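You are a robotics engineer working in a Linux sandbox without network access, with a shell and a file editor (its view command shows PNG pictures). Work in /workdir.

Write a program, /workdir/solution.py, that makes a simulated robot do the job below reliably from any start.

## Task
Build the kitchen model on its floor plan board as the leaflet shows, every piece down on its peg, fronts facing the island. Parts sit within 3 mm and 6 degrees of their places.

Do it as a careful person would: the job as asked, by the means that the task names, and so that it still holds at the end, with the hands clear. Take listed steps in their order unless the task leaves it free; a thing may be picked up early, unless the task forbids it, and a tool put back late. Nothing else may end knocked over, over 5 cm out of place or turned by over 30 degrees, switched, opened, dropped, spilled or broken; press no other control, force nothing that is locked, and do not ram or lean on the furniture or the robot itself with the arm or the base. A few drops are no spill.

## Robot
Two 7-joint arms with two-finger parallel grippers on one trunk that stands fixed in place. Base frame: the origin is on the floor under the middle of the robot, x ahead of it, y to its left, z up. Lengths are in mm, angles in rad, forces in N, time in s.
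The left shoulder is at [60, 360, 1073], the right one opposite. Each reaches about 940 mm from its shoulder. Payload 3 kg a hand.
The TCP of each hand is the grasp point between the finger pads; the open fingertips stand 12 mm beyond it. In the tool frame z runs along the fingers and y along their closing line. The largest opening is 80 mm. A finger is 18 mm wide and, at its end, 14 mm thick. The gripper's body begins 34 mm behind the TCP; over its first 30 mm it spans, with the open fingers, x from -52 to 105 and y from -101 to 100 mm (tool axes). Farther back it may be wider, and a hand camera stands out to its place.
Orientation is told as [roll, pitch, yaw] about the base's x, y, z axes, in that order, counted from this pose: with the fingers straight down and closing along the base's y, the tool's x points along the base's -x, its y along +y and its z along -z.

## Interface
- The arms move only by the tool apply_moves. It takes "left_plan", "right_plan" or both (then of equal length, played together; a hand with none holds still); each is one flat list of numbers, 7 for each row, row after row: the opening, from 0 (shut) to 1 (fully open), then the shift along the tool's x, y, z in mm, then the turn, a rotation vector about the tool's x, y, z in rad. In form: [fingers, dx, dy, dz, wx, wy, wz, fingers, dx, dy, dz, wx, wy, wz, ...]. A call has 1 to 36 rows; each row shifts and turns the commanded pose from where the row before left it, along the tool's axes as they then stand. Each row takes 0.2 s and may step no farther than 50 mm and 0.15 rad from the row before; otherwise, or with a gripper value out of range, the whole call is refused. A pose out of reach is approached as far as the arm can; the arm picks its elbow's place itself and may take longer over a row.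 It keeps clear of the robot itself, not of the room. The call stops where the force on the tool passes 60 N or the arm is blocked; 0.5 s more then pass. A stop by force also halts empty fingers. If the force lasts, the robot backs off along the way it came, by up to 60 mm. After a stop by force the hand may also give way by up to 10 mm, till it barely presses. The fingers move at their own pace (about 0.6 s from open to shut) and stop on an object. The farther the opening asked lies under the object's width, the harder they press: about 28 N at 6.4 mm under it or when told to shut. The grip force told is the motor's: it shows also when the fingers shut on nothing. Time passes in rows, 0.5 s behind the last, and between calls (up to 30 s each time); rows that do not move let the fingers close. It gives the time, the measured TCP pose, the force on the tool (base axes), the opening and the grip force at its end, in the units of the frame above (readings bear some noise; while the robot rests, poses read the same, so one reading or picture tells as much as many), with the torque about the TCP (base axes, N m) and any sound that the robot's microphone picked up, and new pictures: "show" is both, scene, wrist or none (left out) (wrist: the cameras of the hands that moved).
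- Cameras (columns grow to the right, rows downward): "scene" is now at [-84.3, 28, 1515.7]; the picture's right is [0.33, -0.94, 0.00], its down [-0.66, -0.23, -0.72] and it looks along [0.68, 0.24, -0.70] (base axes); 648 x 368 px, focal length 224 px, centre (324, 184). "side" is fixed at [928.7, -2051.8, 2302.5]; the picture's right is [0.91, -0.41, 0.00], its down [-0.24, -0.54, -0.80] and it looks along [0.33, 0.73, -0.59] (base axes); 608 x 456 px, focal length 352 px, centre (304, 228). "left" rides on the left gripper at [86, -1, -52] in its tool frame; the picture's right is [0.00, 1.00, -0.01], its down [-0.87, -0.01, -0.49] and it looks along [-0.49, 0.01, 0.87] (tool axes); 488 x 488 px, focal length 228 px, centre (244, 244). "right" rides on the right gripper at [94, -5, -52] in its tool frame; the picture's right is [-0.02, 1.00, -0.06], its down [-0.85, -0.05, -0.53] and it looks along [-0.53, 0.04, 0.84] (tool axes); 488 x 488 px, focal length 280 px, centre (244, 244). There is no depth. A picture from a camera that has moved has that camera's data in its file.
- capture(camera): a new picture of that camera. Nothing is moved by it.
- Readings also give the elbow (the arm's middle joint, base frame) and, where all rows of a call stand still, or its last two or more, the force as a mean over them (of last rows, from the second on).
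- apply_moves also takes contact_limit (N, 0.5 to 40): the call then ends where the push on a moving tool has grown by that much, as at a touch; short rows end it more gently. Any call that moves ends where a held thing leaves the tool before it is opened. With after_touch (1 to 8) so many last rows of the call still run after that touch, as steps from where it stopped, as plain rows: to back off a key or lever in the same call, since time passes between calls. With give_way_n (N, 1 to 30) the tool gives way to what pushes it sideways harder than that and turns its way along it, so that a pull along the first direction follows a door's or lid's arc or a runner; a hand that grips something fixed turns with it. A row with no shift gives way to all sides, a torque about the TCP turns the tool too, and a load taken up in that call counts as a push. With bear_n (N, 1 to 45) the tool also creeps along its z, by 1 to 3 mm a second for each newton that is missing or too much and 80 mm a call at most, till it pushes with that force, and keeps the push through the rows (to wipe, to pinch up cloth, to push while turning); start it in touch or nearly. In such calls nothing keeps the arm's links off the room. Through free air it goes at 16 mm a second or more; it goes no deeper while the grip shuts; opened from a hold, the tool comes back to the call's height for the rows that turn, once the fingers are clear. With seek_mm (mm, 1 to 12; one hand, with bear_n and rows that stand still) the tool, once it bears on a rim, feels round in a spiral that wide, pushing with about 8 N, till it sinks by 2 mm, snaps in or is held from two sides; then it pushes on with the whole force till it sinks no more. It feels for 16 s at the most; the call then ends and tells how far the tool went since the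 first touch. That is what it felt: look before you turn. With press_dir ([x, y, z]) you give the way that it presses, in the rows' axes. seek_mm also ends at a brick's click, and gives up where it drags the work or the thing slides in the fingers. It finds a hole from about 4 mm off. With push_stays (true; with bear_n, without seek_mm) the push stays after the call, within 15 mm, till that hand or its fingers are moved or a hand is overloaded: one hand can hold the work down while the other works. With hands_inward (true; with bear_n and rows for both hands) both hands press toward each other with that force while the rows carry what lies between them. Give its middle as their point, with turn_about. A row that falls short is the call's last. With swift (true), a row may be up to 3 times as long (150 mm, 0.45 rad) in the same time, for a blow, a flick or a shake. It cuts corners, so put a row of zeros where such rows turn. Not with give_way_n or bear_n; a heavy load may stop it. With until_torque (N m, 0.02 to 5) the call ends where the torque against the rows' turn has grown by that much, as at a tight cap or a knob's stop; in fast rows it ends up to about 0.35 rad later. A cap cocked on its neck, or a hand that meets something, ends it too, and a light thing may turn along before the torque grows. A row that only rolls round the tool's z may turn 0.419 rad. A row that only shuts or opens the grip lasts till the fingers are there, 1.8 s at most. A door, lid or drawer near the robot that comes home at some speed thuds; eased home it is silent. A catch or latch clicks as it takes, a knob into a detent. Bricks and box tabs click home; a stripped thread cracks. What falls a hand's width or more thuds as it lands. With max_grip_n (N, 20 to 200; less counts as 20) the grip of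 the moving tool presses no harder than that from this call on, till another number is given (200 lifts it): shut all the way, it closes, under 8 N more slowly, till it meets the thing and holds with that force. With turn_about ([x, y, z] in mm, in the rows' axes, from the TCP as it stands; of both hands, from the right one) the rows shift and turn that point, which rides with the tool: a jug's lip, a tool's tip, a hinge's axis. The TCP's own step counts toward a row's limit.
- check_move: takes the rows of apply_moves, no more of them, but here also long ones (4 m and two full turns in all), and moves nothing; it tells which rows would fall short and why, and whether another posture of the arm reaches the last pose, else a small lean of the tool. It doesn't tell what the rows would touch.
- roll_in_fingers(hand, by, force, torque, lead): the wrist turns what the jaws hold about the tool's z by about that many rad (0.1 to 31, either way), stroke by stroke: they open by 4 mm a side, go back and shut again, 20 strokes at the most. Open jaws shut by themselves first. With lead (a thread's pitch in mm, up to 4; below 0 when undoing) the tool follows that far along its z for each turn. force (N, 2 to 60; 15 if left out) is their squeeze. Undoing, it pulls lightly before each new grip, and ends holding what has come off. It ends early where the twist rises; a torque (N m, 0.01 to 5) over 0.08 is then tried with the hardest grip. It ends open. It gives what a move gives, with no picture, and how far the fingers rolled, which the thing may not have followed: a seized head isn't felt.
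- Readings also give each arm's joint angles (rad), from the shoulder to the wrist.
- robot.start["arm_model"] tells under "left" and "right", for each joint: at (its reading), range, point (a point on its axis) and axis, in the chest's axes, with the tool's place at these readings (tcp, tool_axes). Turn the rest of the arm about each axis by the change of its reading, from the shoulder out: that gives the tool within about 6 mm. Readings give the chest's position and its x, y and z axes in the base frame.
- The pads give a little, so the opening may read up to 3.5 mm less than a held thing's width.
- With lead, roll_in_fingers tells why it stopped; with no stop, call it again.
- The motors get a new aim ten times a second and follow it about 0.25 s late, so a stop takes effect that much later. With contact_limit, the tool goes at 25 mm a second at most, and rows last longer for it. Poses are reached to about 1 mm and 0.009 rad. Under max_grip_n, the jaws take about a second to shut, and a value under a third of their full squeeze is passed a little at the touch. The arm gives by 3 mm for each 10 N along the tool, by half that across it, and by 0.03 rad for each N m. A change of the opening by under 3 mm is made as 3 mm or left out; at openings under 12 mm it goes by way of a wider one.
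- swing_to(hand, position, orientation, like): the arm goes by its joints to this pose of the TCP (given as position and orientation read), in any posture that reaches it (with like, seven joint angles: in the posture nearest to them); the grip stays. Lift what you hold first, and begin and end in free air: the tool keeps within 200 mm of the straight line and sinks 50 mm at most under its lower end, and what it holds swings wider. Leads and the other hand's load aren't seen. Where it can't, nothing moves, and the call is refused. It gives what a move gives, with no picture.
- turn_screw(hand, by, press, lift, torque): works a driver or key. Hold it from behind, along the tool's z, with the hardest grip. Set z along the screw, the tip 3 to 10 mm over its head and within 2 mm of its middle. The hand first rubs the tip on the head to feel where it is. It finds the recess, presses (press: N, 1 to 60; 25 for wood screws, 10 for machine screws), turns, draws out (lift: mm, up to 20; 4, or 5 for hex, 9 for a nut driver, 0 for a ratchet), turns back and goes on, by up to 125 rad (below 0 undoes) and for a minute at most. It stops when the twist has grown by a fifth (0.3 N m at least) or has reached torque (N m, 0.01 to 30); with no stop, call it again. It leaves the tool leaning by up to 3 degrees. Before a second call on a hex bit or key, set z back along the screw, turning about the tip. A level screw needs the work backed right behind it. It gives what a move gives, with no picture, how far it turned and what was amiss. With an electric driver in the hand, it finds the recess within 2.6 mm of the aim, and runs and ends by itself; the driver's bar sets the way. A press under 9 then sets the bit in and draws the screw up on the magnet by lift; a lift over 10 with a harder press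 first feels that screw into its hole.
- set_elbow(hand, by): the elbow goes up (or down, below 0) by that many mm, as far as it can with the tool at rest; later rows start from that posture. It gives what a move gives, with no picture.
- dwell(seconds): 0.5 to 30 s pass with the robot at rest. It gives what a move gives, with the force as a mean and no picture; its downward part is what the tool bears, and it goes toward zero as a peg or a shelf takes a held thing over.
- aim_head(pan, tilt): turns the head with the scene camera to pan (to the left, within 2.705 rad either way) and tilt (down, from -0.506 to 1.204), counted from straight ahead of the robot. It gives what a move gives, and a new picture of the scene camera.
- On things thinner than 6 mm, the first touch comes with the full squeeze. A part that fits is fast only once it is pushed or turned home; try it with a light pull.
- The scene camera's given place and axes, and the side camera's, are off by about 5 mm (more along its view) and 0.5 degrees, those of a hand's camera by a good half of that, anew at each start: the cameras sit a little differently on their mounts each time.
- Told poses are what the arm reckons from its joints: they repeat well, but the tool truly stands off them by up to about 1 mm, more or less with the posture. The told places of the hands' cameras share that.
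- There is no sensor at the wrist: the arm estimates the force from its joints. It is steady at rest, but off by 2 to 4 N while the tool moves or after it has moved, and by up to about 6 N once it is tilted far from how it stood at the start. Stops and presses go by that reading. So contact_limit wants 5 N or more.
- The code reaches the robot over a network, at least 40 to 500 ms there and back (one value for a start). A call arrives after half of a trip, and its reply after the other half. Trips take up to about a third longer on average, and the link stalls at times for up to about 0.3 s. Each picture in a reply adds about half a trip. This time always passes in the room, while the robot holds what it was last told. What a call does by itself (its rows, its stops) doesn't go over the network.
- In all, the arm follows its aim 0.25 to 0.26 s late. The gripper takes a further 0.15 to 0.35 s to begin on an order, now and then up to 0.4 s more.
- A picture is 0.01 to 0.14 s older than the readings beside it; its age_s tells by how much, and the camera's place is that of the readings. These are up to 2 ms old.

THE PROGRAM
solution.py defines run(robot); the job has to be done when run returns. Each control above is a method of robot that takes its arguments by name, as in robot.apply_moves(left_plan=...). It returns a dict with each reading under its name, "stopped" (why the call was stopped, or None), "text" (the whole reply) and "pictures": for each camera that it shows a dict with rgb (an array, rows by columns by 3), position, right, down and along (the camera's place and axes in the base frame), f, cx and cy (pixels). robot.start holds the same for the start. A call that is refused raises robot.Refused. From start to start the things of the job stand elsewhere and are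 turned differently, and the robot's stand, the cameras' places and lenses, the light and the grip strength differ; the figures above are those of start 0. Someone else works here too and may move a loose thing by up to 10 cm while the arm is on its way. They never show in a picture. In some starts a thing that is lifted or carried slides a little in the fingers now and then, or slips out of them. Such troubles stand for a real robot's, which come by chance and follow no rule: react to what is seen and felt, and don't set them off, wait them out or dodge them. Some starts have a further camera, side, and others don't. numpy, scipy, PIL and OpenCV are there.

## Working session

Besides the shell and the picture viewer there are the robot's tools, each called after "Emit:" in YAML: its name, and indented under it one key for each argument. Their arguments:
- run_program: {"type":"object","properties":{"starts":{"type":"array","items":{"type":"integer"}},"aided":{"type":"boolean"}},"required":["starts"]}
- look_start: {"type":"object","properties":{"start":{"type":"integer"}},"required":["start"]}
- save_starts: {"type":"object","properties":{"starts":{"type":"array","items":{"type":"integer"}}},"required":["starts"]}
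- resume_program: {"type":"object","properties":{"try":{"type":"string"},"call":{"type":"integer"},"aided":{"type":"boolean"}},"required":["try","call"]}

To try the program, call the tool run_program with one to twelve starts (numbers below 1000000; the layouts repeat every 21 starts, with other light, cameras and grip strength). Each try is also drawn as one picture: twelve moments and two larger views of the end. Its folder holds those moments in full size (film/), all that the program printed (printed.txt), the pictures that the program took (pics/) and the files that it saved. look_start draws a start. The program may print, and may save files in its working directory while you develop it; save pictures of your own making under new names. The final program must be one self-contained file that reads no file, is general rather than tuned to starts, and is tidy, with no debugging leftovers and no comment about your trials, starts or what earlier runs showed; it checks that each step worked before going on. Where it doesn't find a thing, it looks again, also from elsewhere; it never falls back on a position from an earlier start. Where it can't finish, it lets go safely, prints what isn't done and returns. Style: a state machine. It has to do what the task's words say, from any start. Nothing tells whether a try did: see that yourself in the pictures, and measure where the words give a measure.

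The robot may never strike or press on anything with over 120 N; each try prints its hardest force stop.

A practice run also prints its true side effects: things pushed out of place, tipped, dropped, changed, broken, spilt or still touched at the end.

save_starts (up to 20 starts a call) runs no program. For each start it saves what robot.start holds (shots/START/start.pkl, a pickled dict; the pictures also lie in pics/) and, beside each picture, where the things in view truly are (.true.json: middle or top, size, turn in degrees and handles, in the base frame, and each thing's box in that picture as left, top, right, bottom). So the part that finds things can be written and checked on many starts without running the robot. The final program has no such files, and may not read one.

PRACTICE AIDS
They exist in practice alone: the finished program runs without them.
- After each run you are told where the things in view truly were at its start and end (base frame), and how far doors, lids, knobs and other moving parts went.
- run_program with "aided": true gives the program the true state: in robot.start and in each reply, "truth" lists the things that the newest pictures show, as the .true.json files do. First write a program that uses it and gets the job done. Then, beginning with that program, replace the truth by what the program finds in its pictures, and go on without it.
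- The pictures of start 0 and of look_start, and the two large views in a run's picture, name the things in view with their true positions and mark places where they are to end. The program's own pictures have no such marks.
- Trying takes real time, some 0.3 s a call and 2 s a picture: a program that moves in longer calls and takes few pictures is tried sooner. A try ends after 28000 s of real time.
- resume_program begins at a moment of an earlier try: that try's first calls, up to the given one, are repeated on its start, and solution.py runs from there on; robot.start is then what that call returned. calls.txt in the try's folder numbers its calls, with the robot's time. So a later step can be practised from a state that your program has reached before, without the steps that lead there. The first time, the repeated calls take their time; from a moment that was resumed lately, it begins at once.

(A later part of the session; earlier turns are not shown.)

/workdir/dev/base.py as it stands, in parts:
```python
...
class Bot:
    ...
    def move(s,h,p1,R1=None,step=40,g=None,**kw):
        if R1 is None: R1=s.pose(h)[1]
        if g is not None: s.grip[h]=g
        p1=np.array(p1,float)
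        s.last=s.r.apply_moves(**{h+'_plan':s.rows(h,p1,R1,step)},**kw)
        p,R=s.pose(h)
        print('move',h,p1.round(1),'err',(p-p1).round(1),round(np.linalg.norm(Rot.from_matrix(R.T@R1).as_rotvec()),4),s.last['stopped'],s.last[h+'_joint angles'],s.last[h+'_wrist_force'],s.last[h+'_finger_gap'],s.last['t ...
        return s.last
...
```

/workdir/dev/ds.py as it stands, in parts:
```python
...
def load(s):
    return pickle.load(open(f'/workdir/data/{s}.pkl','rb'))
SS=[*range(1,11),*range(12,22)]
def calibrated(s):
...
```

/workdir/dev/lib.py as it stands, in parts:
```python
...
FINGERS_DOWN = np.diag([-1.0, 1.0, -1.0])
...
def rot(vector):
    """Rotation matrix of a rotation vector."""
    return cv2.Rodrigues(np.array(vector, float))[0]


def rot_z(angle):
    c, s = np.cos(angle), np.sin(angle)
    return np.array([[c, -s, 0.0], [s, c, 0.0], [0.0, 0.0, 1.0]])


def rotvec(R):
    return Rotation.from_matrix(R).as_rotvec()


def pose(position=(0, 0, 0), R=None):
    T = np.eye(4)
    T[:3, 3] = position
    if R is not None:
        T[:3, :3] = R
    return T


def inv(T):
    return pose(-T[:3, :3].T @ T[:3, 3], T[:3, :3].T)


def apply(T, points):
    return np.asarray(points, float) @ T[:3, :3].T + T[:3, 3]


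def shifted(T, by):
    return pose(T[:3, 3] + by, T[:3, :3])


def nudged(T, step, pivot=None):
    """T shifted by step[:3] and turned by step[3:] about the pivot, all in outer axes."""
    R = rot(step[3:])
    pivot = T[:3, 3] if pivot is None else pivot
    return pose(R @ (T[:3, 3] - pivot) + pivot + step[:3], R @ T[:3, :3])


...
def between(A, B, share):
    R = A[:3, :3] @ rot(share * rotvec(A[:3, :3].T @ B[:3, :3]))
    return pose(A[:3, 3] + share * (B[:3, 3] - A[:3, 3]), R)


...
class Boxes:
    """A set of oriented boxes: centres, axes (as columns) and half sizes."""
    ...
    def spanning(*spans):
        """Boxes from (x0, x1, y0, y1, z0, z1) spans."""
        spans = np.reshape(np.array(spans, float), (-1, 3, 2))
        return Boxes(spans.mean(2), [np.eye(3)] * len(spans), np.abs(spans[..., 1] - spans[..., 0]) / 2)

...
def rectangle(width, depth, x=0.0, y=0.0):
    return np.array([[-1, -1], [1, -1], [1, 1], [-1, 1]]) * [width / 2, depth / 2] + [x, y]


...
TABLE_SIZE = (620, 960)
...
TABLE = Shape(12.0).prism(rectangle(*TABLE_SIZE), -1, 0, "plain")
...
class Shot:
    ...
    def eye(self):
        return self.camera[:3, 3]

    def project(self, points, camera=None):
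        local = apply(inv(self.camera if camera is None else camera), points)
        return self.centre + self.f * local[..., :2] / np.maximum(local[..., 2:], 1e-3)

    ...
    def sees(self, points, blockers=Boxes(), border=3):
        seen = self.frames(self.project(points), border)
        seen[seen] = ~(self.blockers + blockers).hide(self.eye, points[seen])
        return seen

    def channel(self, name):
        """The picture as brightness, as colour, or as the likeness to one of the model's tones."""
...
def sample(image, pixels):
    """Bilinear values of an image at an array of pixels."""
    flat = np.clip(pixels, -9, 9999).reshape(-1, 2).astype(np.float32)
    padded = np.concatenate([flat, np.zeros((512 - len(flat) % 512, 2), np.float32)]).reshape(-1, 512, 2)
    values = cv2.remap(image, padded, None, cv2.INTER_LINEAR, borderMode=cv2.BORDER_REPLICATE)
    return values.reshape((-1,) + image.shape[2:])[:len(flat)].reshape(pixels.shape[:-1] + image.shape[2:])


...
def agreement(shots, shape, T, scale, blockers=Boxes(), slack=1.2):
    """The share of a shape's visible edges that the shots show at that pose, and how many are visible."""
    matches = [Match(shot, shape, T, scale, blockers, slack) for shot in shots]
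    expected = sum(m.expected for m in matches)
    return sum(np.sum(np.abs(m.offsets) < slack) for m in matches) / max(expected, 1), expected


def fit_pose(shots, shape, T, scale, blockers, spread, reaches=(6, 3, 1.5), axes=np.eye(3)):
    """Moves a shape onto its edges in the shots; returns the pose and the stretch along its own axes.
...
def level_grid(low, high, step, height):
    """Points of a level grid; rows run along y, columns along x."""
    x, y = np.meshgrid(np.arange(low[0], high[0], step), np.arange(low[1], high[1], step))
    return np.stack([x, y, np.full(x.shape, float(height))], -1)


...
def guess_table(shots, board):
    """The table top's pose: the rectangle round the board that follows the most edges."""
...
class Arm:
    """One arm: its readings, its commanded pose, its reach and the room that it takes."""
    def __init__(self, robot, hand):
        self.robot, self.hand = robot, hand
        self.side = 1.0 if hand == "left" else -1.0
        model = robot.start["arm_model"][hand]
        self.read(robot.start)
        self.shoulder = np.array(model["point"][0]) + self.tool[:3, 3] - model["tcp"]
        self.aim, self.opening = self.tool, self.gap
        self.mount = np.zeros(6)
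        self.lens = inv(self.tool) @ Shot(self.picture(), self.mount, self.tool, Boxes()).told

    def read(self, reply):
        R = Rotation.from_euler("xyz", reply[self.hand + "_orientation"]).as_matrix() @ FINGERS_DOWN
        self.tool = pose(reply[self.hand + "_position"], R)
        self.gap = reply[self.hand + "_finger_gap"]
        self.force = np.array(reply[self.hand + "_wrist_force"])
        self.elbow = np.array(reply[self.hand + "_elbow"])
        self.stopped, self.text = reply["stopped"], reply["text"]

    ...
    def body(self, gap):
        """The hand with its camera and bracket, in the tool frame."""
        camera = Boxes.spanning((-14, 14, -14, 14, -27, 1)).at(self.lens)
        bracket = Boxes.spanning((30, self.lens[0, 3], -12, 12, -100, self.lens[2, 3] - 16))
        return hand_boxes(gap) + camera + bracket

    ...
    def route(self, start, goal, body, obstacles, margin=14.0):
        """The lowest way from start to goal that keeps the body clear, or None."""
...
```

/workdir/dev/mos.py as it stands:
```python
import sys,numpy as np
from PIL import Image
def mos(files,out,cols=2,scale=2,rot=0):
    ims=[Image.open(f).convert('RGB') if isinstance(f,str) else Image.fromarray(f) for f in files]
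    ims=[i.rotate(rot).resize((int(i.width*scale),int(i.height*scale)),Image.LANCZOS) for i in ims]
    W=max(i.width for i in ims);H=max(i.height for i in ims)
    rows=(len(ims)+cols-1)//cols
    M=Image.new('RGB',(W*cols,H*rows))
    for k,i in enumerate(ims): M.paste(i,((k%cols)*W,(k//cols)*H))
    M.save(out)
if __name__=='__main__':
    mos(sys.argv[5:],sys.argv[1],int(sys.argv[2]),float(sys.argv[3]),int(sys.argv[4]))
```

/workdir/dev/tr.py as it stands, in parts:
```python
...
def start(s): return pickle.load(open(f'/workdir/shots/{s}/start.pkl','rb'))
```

View /tmp/o.png

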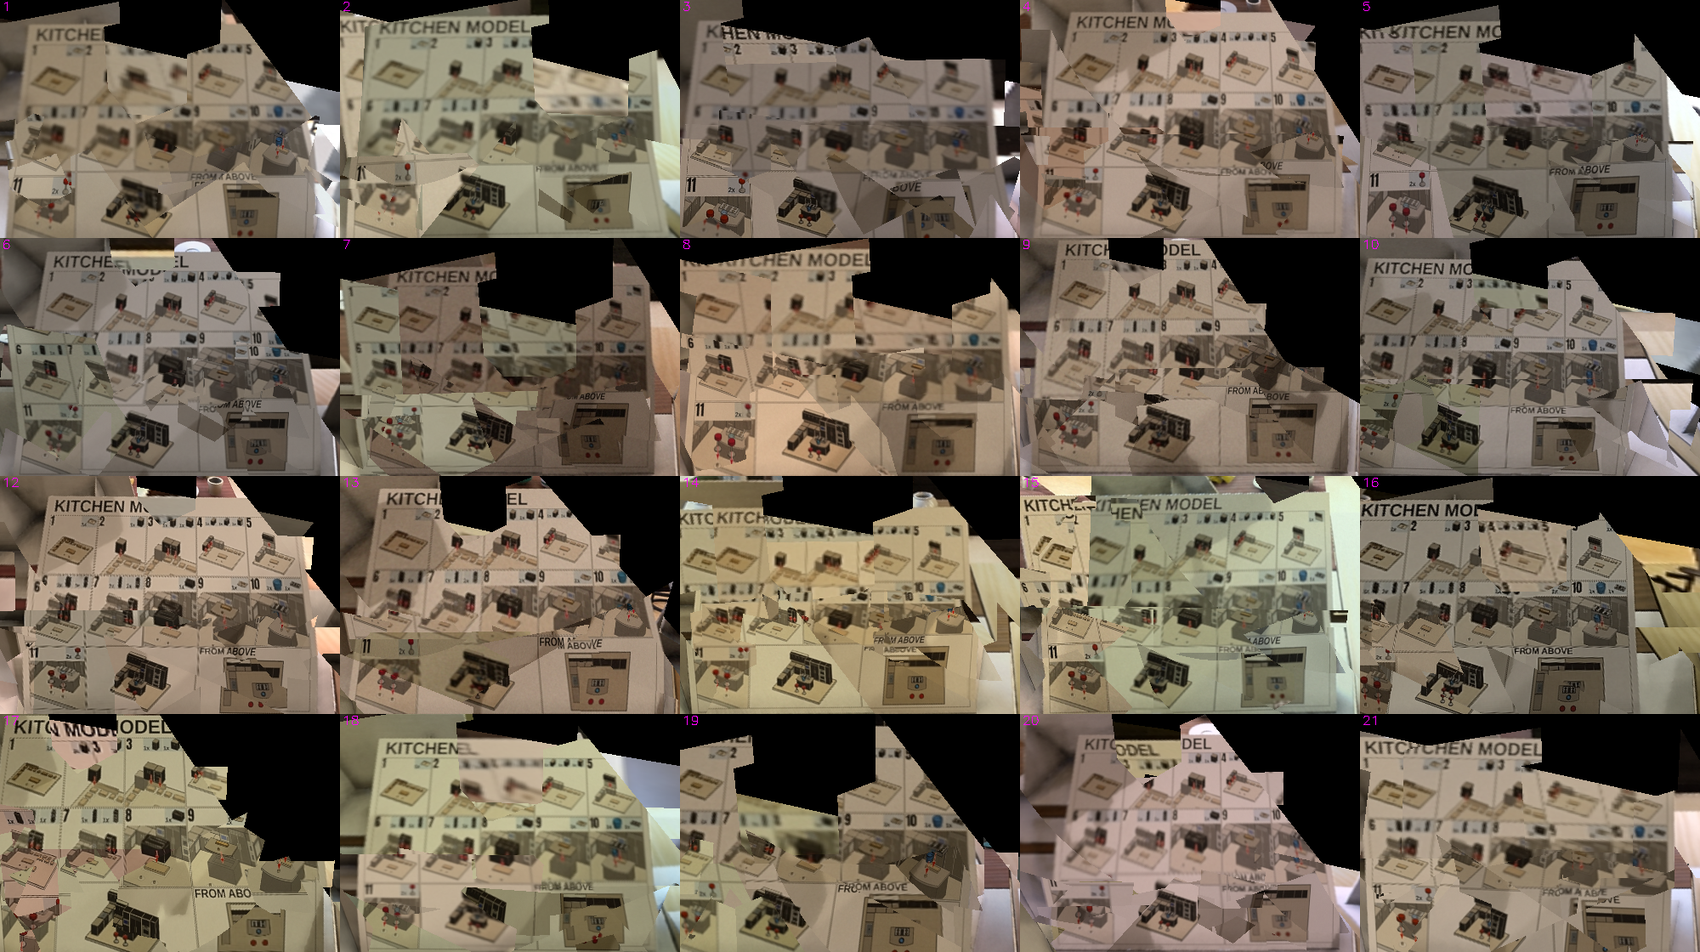

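```bash
cd /workdir/dev; cat > leaf.py <<'EOF'
from ds import *
from mos import mos
from scipy.optimize import minimize
ims=[];TT={}
for s in SS:
    d=calibrated(s);T=d['table'].copy();T[2,3]=d['board'][2,3]
    T=guess_table(d['shots'],d['board'])
    T,st=fit_pose(d['shots'],TABLE,T,1,Boxes(),[20,20,0,0,0,.05,.03,.03],(10,6,4,3,2))
    TT[s]=T
    u=np.linspace(-150,150,60);v=np.linspace(220,20,40)
    G=[cv2.GaussianBlur(sh.channel('grey'),(0,0),2) for sh in d['shots']]
    def pts(p):
        x0,yaw,lean=p
        return apply(T@pose((x0,-255,0),rot_z(yaw)),np.stack([np.sin(lean)*v[:,None]+0*u,u+0*v[:,None],np.cos(lean)*v[:,None]+0*u],-1)).reshape(-1,3)
    P0=pts((100,0,.4))
    use=[(sh,g,sh.sees(P0,border=15)) for sh,g in zip(d['shots'],G) if sh.sees(P0,border=15).mean()>.5 and apply(inv(T),sh.eye)[0]<30]
    def cost(p):
        P=pts(p);V=[sample(g,sh.project(P)) for sh,g,m in use];c=[]
        for i in range(len(V)):
            for j in range(i):
                m=use[i][2]&use[j][2]
                if m.sum()>400: c.append(np.corrcoef(V[i][m],V[j][m])[0,1])
        return -np.mean(c)
    p=min(itertools.product(range(40,170,10),(-.1,0,.1),(.3,.45,.6)),key=cost)
    r=minimize(lambda q:cost(q*[100,1,1]),np.array(p)/[100,1,1]+1e-2,method='Nelder-Mead',options=dict(maxfev=120))
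    print(s,len(use),np.round(r.x*[100,1,1],2),round(r.fun,2),np.round(st[:2]*TABLE_SIZE),agreement(d['shots'],TABLE,T,st,Boxes(),2)[0])
    g=apply(T,level_grid((-360,-540),(360,540),3,0));V=[]
    for sh in d['shots']:
        x=sample(sh.channel('colour'),sh.project(g));x[~sh.sees(g.reshape(-1,3)).reshape(g.shape[:2])]=np.nan;V.append(x)
    im=np.uint8(np.nan_to_num(np.nanmedian(V,0))).transpose(1,0,2)[::-1,::-1].copy()
    cv2.rectangle(im,(20,17),(340,223),(0,255,0))
    cv2.putText(im,str(s),(2,12),0,.5,(255,0,255));ims.append(im)
mos(ims,'/tmp/o.png',4,1)
pickle.dump(TT,open('/workdir/data/tables.pkl','wb'))
EOF
time python3 leaf.py 2>/dev/null
```

```text
1 3 [7.812e+01 1.000e-02 5.200e-01] -0.98 [605. 959.] 0.8540540540540541
2 3 [9.212e+01 1.000e-02 5.000e-01] -0.94 [607. 959.] 0.8189768255356362
3 5 [6.901e+01 1.000e-02 5.200e-01] -0.98 [606. 959.] 0.8574821852731591
4 4 [8.73e+01 1.00e-02 5.30e-01] -0.92 [607. 958.] 0.8306737588652482
5 4 [8.218e+01 1.000e-02 5.200e-01] -0.98 [606. 957.] 0.8657322021394319
6 3 [8.837e+01 1.000e-02 5.200e-01] -0.98 [607. 959.] 0.8306122448979592
7 3 [1.0712e+02 1.0000e-02 5.2000e-01] -0.99 [604. 960.] 0.7610062893081762
8 5 [8.19e+01 1.00e-02 5.10e-01] -0.95 [606. 958.] 0.8770329234430781
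9 2 [8.563e+01 1.000e-02 5.300e-01] -0.99 [607. 958.] 0.8704123244222927
10 4 [90.89 -0.    0.54] -0.9 [610. 957.] 0.8714083843617523
12 3 [8.634e+01 1.000e-02 5.200e-01] -0.91 [606. 956.] 0.8626744709590275
13 3 [8.881e+01 1.000e-02 5.100e-01] -0.82 [606. 958.] 0.8803418803418803
14 3 [9.63e+01 1.00e-02 5.20e-01] -0.99 [604. 957.] 0.8819659442724458
15 6 [9.001e+01 1.000e-02 5.200e-01] -0.88 [606. 957.] 0.8774168600154679
16 3 [7.651e+01 1.000e-02 5.300e-01] -0.95 [606. 958.] 0.8979947689625108
17 2 [5.367e+01 1.000e-02 5.300e-01] -0.99 [630. 958.] 0.8670420095279342
18 3 [8.898e+01 1.000e-02 5.300e-01] -0.98 [606. 957.] 0.8427013422818792
19 3 [ 6.686e+01 -2.000e-02  5.400e-01] -0.98 [605. 958.] 0.8634538152610441
20 2 [9.792e+01 1.000e-02 5.700e-01] -0.96 [606. 956.] 0.8870292887029289
21 3 [ 6.263e+01 -6.000e-02  5.200e-01] -0.99 [607. 958.] 0.8901709401709401
real	0m40.293s
user	1m6.064s
sys	0m1.086s
```

View /tmp/o.png

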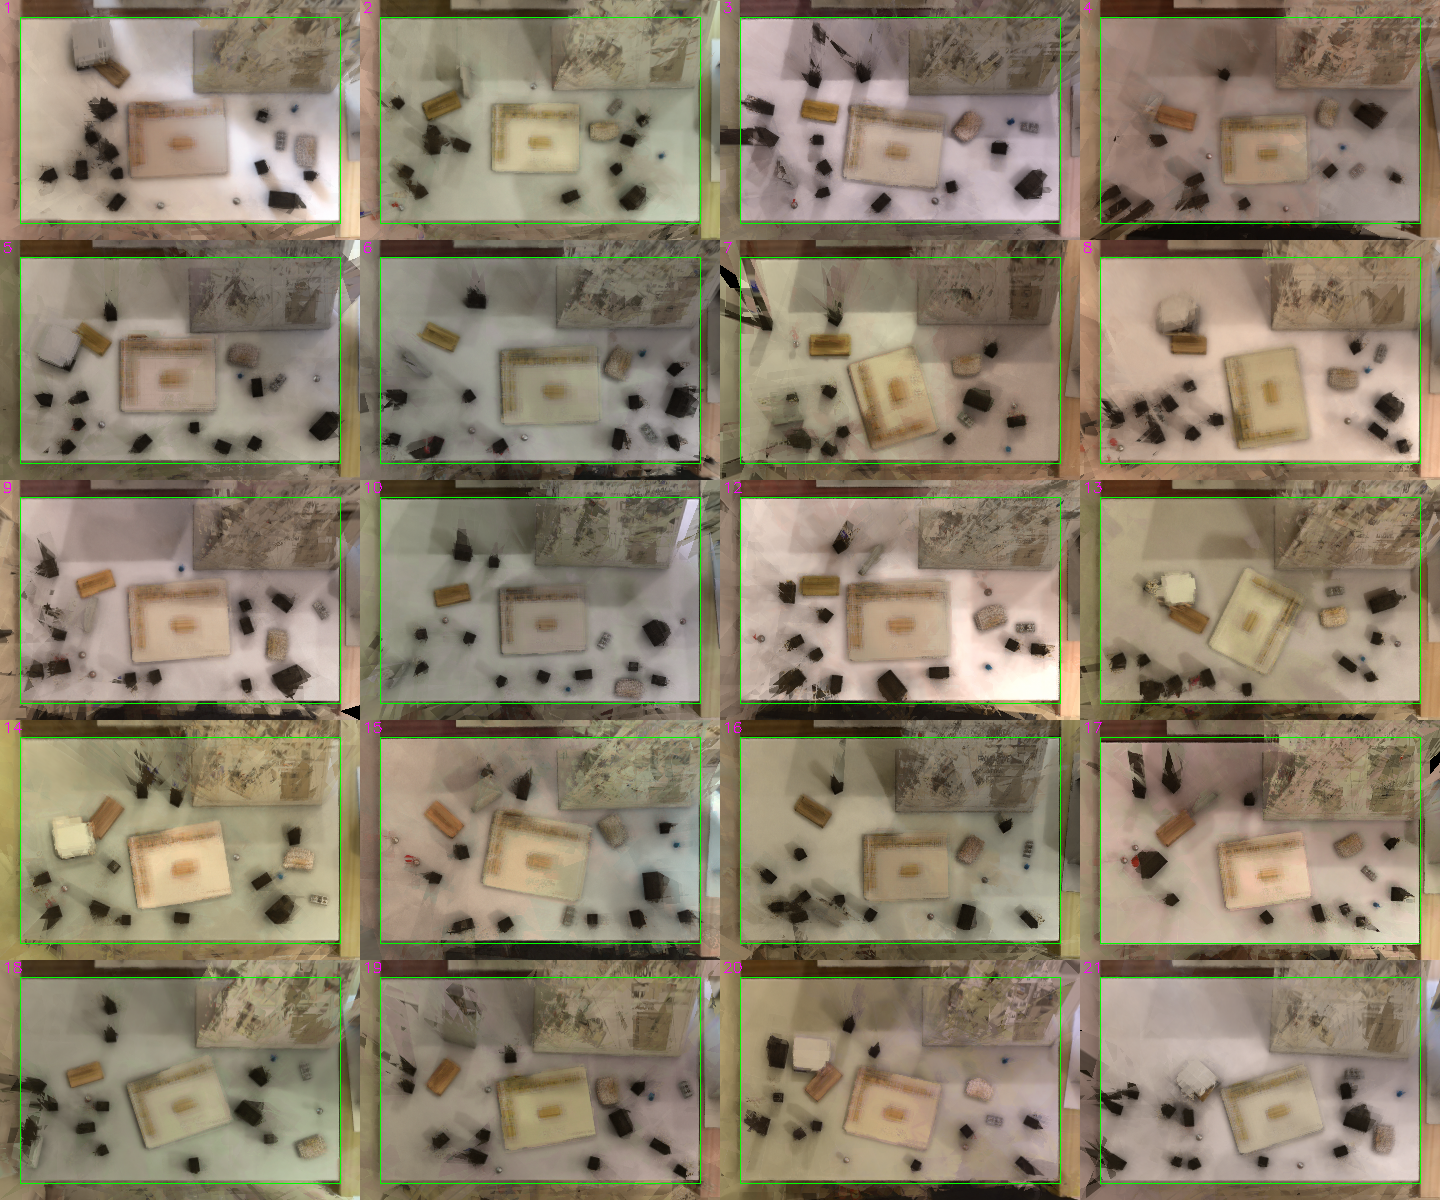

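```bash
cd /workdir/dev
cat > ik1.py <<'EOF'
from ds import *
import re,glob
np.set_printoptions(precision=2,suppress=True,linewidth=200)
class Rb:
    def __init__(s,d): s.start=d['start'];s.d=d
    def capture(s,camera): return dict(pictures={camera:s.pic(camera)})
    def pic(s,h):
        l=[l for l in s.d['log'] if l['h']==h][0]
        R = Rotation.from_euler("xyz", s.start[h + "_orientation"]).as_matrix() @ FINGERS_DOWN
        T=pose(s.start[h+'_position'],R)@inv(l['tool']);p=dict(l['pic'])
        p['position']=apply(T,p['position'])
        for k in('right','down','along'):p[k]=T[:3,:3]@p[k]
        return p
def fk(m,off,q):
    T=np.eye(4);ax=[];pt=[]
    for i in range(7):
        a=T[:3,:3]@m['axis'][i];p=apply(T,m['point'][i]);ax.append(a);pt.append(p)
        T=nudged(T,np.r_[0,0,0,a*(q[i]-m['at'][i])],p)
    tool=T@pose(m['tcp'],np.array(m['tool_axes']).T)
    J=np.vstack([np.cross(ax,tool[:3,3]-np.array(pt)).T/1000,np.array(ax).T])
    return shifted(tool,off),J,np.array(pt)+off
rows=[]
for s in (4,9,12,17,5):
    d=load(s);rb=Rb(d);T=d['table']
    LEAF=Boxes.spanning((0,200,-470,-40,0,300)).at(pose((95,0,0),rot([0,.25,0])))
    ROOM=Boxes.spanning((-1500,1500,480,700,-700,1500),(-310,310,-480,480,-40,0),(-200,900,-900,-540,-40,320),(370,900,-900,480,-40,320))+LEAF
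    room=ROOM.at(T)+Boxes.spanning((-310,310,-480,480,0,135)).at(T)
    L=[l for l in open(glob.glob(f'/workdir/runs/00[89]_start{s}/log.txt')[0]) if 'joint angles' in l]
    Q=[np.array(eval(re.search(r'angles: (\[.*?\])',l).group(1))) for l in L]
    a=Arm(rb,'left');m=d['start']['arm_model']['left'];off=a.tool[:3,3]-m['tcp']
    for i in range(1,len(L)):
        if L[i].startswith('left survey') and L[i-1].startswith('left survey') and 'stopped' not in L[i]:
            way=a.route(d['log'][i-1]['tool'],d['log'][i]['tool'],a.body(80),room)
            q=Q[i-1].copy();at=d['log'][i-1]['tool'];path=[]
            for w in way:
                for k in (.25,.5,.75,1,1):
                    g=between(at,w,k);t,J,pt=fk(m,off,q)
                    q+=np.linalg.pinv(J)@np.r_[(g[:3,3]-t[:3,3])/1000,rotvec(g[:3,:3]@t[:3,:3].T)]
                at=w
            n=np.linalg.svd(J)[2][-1];n*=np.sign(n[2])
            print(s,len(way),Q[i-1],Q[i],q,round((Q[i]-q)@n,2))
EOF
python3 ik1.py
```

```text
4 8 [ 0.24  0.29 -0.02  2.05  0.01  0.81 -0.48] [-0.08  0.21 -0.05  2.15  0.01  0.78 -1.61] [-0.07  0.22 -0.06  2.15  0.01  0.78 -1.62] 0.02
4 6 [-0.08  0.21 -0.05  2.15  0.01  0.78 -1.61] [-0.09 -0.34 -0.06  2.81 -0.04  0.67 -1.6 ] [-0.09 -0.34 -0.06  2.81 -0.04  0.67 -1.6 ] -0.0
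4 14 [-0.09 -0.34 -0.06  2.81 -0.04  0.67 -1.6 ] [ 0.04 -0.35  0.73  2.74  0.36  0.71  0.55] [ 0.01 -0.36  0.76  2.74  0.38  0.71  0.54] -0.05
4 4 [ 0.04 -0.35  0.73  2.74  0.36  0.71  0.55] [-0.05 -0.08  0.92  2.5   0.1   0.69  0.89] [-0.06 -0.08  0.93  2.5   0.1   0.69  0.89] -0.01
4 11 [-0.05 -0.08  0.92  2.5   0.1   0.69  0.89] [-0.48 -0.35  0.36  2.8   0.2   0.68  0.58] [-0.48 -0.35  0.37  2.8   0.2   0.68  0.58] -0.0
4 8 [-0.48 -0.35  0.36  2.8   0.2   0.68  0.58] [-0.53  0.24  0.41  2.15 -0.13  0.78  1.62] [-0.55  0.24  0.43  2.15 -0.14  0.78  1.63] -0.03
4 11 [-0.87  0.59  0.87  1.82 -0.55  0.98 -1.67] [-0.59  0.84  1.    1.58 -0.76  1.15 -2.47] [-0.59  0.84  1.    1.58 -0.76  1.15 -2.47] 0.0
4 11 [-0.59  0.84  1.    1.58 -0.76  1.15 -2.47] [-0.83  0.63  1.35  2.18 -0.78  0.97 -2.86] [-0.84  0.64  1.36  2.18 -0.79  0.97 -2.85] -0.02
4 6 [-1.37  0.56  1.75  2.53 -0.76  0.87 -2.9 ] [-0.59  0.49  1.34  2.25 -0.64  0.87 -2.68] [-0.6   0.49  1.34  2.25 -0.64  0.87 -2.68] -0.0
9 6 [ 0.18 -0.26 -0.15  2.72 -0.07  0.69 -0.66] [ 0.16  0.28 -0.16  2.04  0.06  0.83 -0.77] [ 0.17  0.29 -0.17  2.03  0.06  0.83 -0.77] 0.01
9 9 [ 0.16  0.28 -0.16  2.04  0.06  0.83 -0.77] [ 0.34 -0.51  0.04  2.94  0.03  0.72  0.39] [ 0.32 -0.51  0.06  2.94  0.04  0.72  0.39] -0.03
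9 8 [ 0.34 -0.51  0.04  2.94  0.03  0.72  0.39] [ 0.34 -0.13  0.47  2.57  0.1   0.7   1.56] [ 0.35 -0.13  0.46  2.57  0.1   0.7   1.57] 0.02
9 8 [ 0.34 -0.13  0.47  2.57  0.1   0.7   1.56] [ 0.12  0.4   0.23  1.86 -0.11  0.89  1.23] [ 0.11  0.4   0.24  1.86 -0.12  0.89  1.23] -0.02
9 8 [ 0.12  0.4   0.23  1.86 -0.11  0.89  1.23] [ 0.23  0.69  0.07  1.38 -0.05  1.08  1.91] [ 0.22  0.69  0.08  1.38 -0.06  1.08  1.92] -0.02
9 21 [ 0.23  0.69  0.07  1.38 -0.05  1.08  1.91] [ 0.36 -0.14  0.45  2.57  0.09  0.7  -0.01] [ 0.34 -0.14  0.47  2.57  0.1   0.7  -0.01] -0.02
9 14 [ 0.36 -0.14  0.45  2.57  0.09  0.7  -0.01] [ 0.33 -0.08  0.16  2.52  0.02  0.7  -1.84] [ 0.32 -0.08  0.17  2.53  0.02  0.7  -1.84] -0.01
9 8 [ 0.33 -0.08  0.16  2.52  0.02  0.7  -1.84] [ 0.21 -0.26 -0.18  2.71 -0.07  0.69 -3.02] [ 0.2  -0.26 -0.18  2.71 -0.07  0.69 -3.02] -0.01
9 9 [ 0.21 -0.26 -0.18  2.71 -0.07  0.69 -3.02] [ 0.13  0.57 -0.16  1.59  0.1   0.99 -3.16] [ 0.15  0.57 -0.18  1.59  0.12  0.99 -3.17] 0.04
9 4 [ 0.13  0.57 -0.16  1.59  0.1   0.99 -3.16] [ 0.23  0.6  -0.11  1.53  0.07  1.01 -3.  ] [ 0.25  0.6  -0.13  1.53  0.09  1.02 -3.01] 0.03
9 12 [ 0.23  0.6  -0.11  1.53  0.07  1.01 -3.  ] [ 0.61  0.26  0.18  2.08 -0.06  0.81 -3.06] [ 0.61  0.25  0.19  2.08 -0.06  0.81 -3.06] -0.01
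12 7 [ 0.14 -0.32 -0.25  2.8  -0.13  0.66 -0.68] [ 0.24  0.26 -0.16  2.1   0.05  0.79 -0.64] [ 0.25  0.26 -0.17  2.1   0.06  0.79 -0.64] 0.01
12 4 [ 0.24  0.26 -0.16  2.1   0.05  0.79 -0.64] [ 0.12  0.24 -0.22  2.14  0.07  0.78 -0.82] [ 0.13  0.24 -0.22  2.14  0.07  0.77 -0.82] 0.01
12 8 [ 0.12  0.24 -0.22  2.14  0.07  0.78 -0.82] [ 0.08 -0.03 -0.17  2.49 -0.01  0.68 -1.55] [ 0.09 -0.03 -0.18  2.49 -0.01  0.68 -1.55] 0.01
12 14 [ 0.08 -0.03 -0.17  2.49 -0.01  0.68 -1.55] [-0.07  0.5  -0.04  1.71  0.02  0.93 -3.15] [-0.09  0.5  -0.01  1.71  0.01  0.93 -3.14] -0.04
12 4 [-0.07  0.5  -0.04  1.71  0.02  0.93 -3.15] [ 0.04  0.53  0.01  1.67 -0.01  0.94 -2.98] [ 0.05  0.53 -0.    1.67  0.    0.94 -2.98] 0.02
12 8 [ 0.04  0.53  0.01  1.67 -0.01  0.94 -2.98] [ 0.23  0.21  0.25  2.17 -0.08  0.77 -3.29] [ 0.22  0.22  0.25  2.17 -0.08  0.77 -3.29] -0.01
12 8 [ 0.23  0.21  0.25  2.17 -0.08  0.77 -3.29] [ 0.2  -0.15  0.21  2.63  0.05  0.66 -2.67] [ 0.21 -0.15  0.21  2.63  0.05  0.66 -2.67] 0.0
12 27 [ 0.2  -0.15  0.21  2.63  0.05  0.66 -2.67] [ 0.24  0.02  0.64  2.43 -0.02  0.69  1.  ] [ 0.21  0.03  0.67  2.43 -0.02  0.69  1.  ] -0.05
12 8 [ 0.24  0.02  0.64  2.43 -0.02  0.69  1.  ] [ 0.15 -0.45  0.46  2.88  0.31  0.69  1.22] [ 0.15 -0.45  0.46  2.88  0.32  0.69  1.21] -0.01
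12 8 [ 0.15 -0.45  0.46  2.88  0.31  0.69  1.22] [-0.34 -0.32  0.28  2.79  0.15  0.67  1.48] [-0.34 -0.32  0.28  2.79  0.15  0.66  1.48] 0.0
12 10 [-0.34 -0.32  0.28  2.79  0.15  0.67  1.48] [-0.08  0.62  0.34  1.56 -0.23  1.    2.  ] [-0.1   0.63  0.36  1.56 -0.25  1.    2.01] -0.04
17 6 [-0.04 -0.29  0.1   2.8   0.05  0.63 -0.02] [ 0.16 -0.14  0.4   2.63  0.09  0.64  0.44] [ 0.15 -0.14  0.41  2.63  0.09  0.64  0.44] -0.01
17 6 [ 0.16 -0.14  0.4   2.63  0.09  0.64  0.44] [ 0.34  0.23  0.53  2.21 -0.17  0.74  0.95] [ 0.34  0.23  0.54  2.21 -0.17  0.74  0.95] -0.0
17 10 [ 0.34  0.23  0.53  2.21 -0.17  0.74  0.95] [-0.02  0.66  0.45  1.55 -0.33  1.   -0.31] [-0.01  0.66  0.44  1.55 -0.32  1.   -0.31] 0.03
17 8 [-0.02  0.66  0.45  1.55 -0.33  1.   -0.31] [-0.54 -0.    0.59  2.48 -0.    0.66 -1.56] [-0.55 -0.    0.61  2.48 -0.    0.66 -1.56] -0.02
17 6 [-0.54 -0.    0.59  2.48 -0.    0.66 -1.56] [-0.28  0.14  0.73  2.34 -0.15  0.71 -1.05] [-0.31  0.15  0.76  2.34 -0.16  0.71 -1.04] -0.04
17 8 [-0.28  0.14  0.73  2.34 -0.15  0.71 -1.05] [ 0.09  0.76  0.74  1.54 -0.56  1.06 -1.44] [ 0.11  0.75  0.71  1.54 -0.54  1.06 -1.44] 0.04
17 13 [ 0.09  0.76  0.74  1.54 -0.56  1.06 -1.44] [-0.2   1.05  0.72  0.99 -0.64  1.29 -2.77] [-0.21  1.05  0.74  0.99 -0.65  1.3  -2.77] -0.02
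17 8 [-0.2   1.05  0.72  0.99 -0.64  1.29 -2.77] [-0.32  0.99  0.64  1.07 -0.56  1.25 -2.13] [-0.31  0.98  0.62  1.07 -0.53  1.24 -2.14] 0.04
17 13 [-0.48  0.79  0.71  1.48 -0.56  1.09 -2.21] [-0.19  0.7   1.08  1.88 -0.74  1.02 -2.76] [-0.19  0.71  1.08  1.88 -0.74  1.02 -2.75] -0.01
17 33 [-0.19  0.7   1.08  1.88 -0.74  1.02 -2.76] [-0.22  0.54  0.3   1.7  -0.19  0.93  0.12] [-0.23  0.54  0.32  1.7  -0.2   0.93  0.12] -0.02
5 8 [-0.13 -0.   -0.15  2.45 -0.    0.69 -1.05] [-0.07  0.23 -0.17  2.14  0.05  0.78 -0.26] [-0.07  0.23 -0.17  2.14  0.05  0.78 -0.25] 0.0
5 5 [-0.07  0.23 -0.17  2.14  0.05  0.78 -0.26] [ 0.03 -0.04 -0.1   2.5  -0.01  0.69 -0.05] [ 0.03 -0.05 -0.1   2.5  -0.01  0.69 -0.05] 0.0
5 9 [ 0.03 -0.04 -0.1   2.5  -0.01  0.69 -0.05] [-0.16  0.84 -0.03  1.14  0.02  1.16 -0.96] [-0.16  0.84 -0.03  1.14  0.03  1.16 -0.96] 0.01
5 7 [-0.16  0.84 -0.03  1.14  0.02  1.16 -0.96] [-0.01  0.81  0.14  1.19 -0.11  1.15 -1.42] [-0.    0.81  0.13  1.19 -0.11  1.15 -1.42] 0.01
5 8 [-0.01  0.81  0.14  1.19 -0.11  1.15 -1.42] [-0.33  0.85  0.24  1.13 -0.19  1.18 -2.44] [-0.33  0.85  0.23  1.13 -0.19  1.18 -2.44] 0.01
5 7 [-0.33  0.85  0.24  1.13 -0.19  1.18 -2.44] [-0.4   0.2   0.34  2.19 -0.09  0.77 -2.34] [-0.39  0.2   0.33  2.19 -0.09  0.77 -2.34] 0.01
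5 8 [-0.4   0.2   0.34  2.19 -0.09  0.77 -2.34] [-0.03  0.93  0.43  1.03 -0.36  1.24 -2.77] [-0.03  0.93  0.42  1.04 -0.36  1.24 -2.77] 0.01
5 6 [-0.03  0.93  0.43  1.03 -0.36  1.24 -2.77] [-0.32  0.83  0.41  1.21 -0.33  1.17 -3.03] [-0.32  0.83  0.41  1.21 -0.33  1.17 -3.03] -0.0
5 33 [-0.32  0.83  0.41  1.21 -0.33  1.17 -3.03] [ 0.35  0.26 -0.06  2.09  0.02  0.8   1.08] [ 0.35  0.25 -0.07  2.09  0.02  0.79  1.07] 0.01
5 8 [ 0.35  0.26 -0.06  2.09  0.02  0.8   1.08] [ 0.31  0.9  -0.17  1.04  0.14  1.22  1.74] [ 0.31  0.9  -0.17  1.04  0.14  1.22  1.74] -0.0
5 6 [ 0.31  0.9  -0.17  1.04  0.14  1.22  1.74] [ 0.09  0.8  -0.21  1.21  0.17  1.15  1.46] [ 0.09  0.8  -0.21  1.21  0.17  1.15  1.46] -0.0
```

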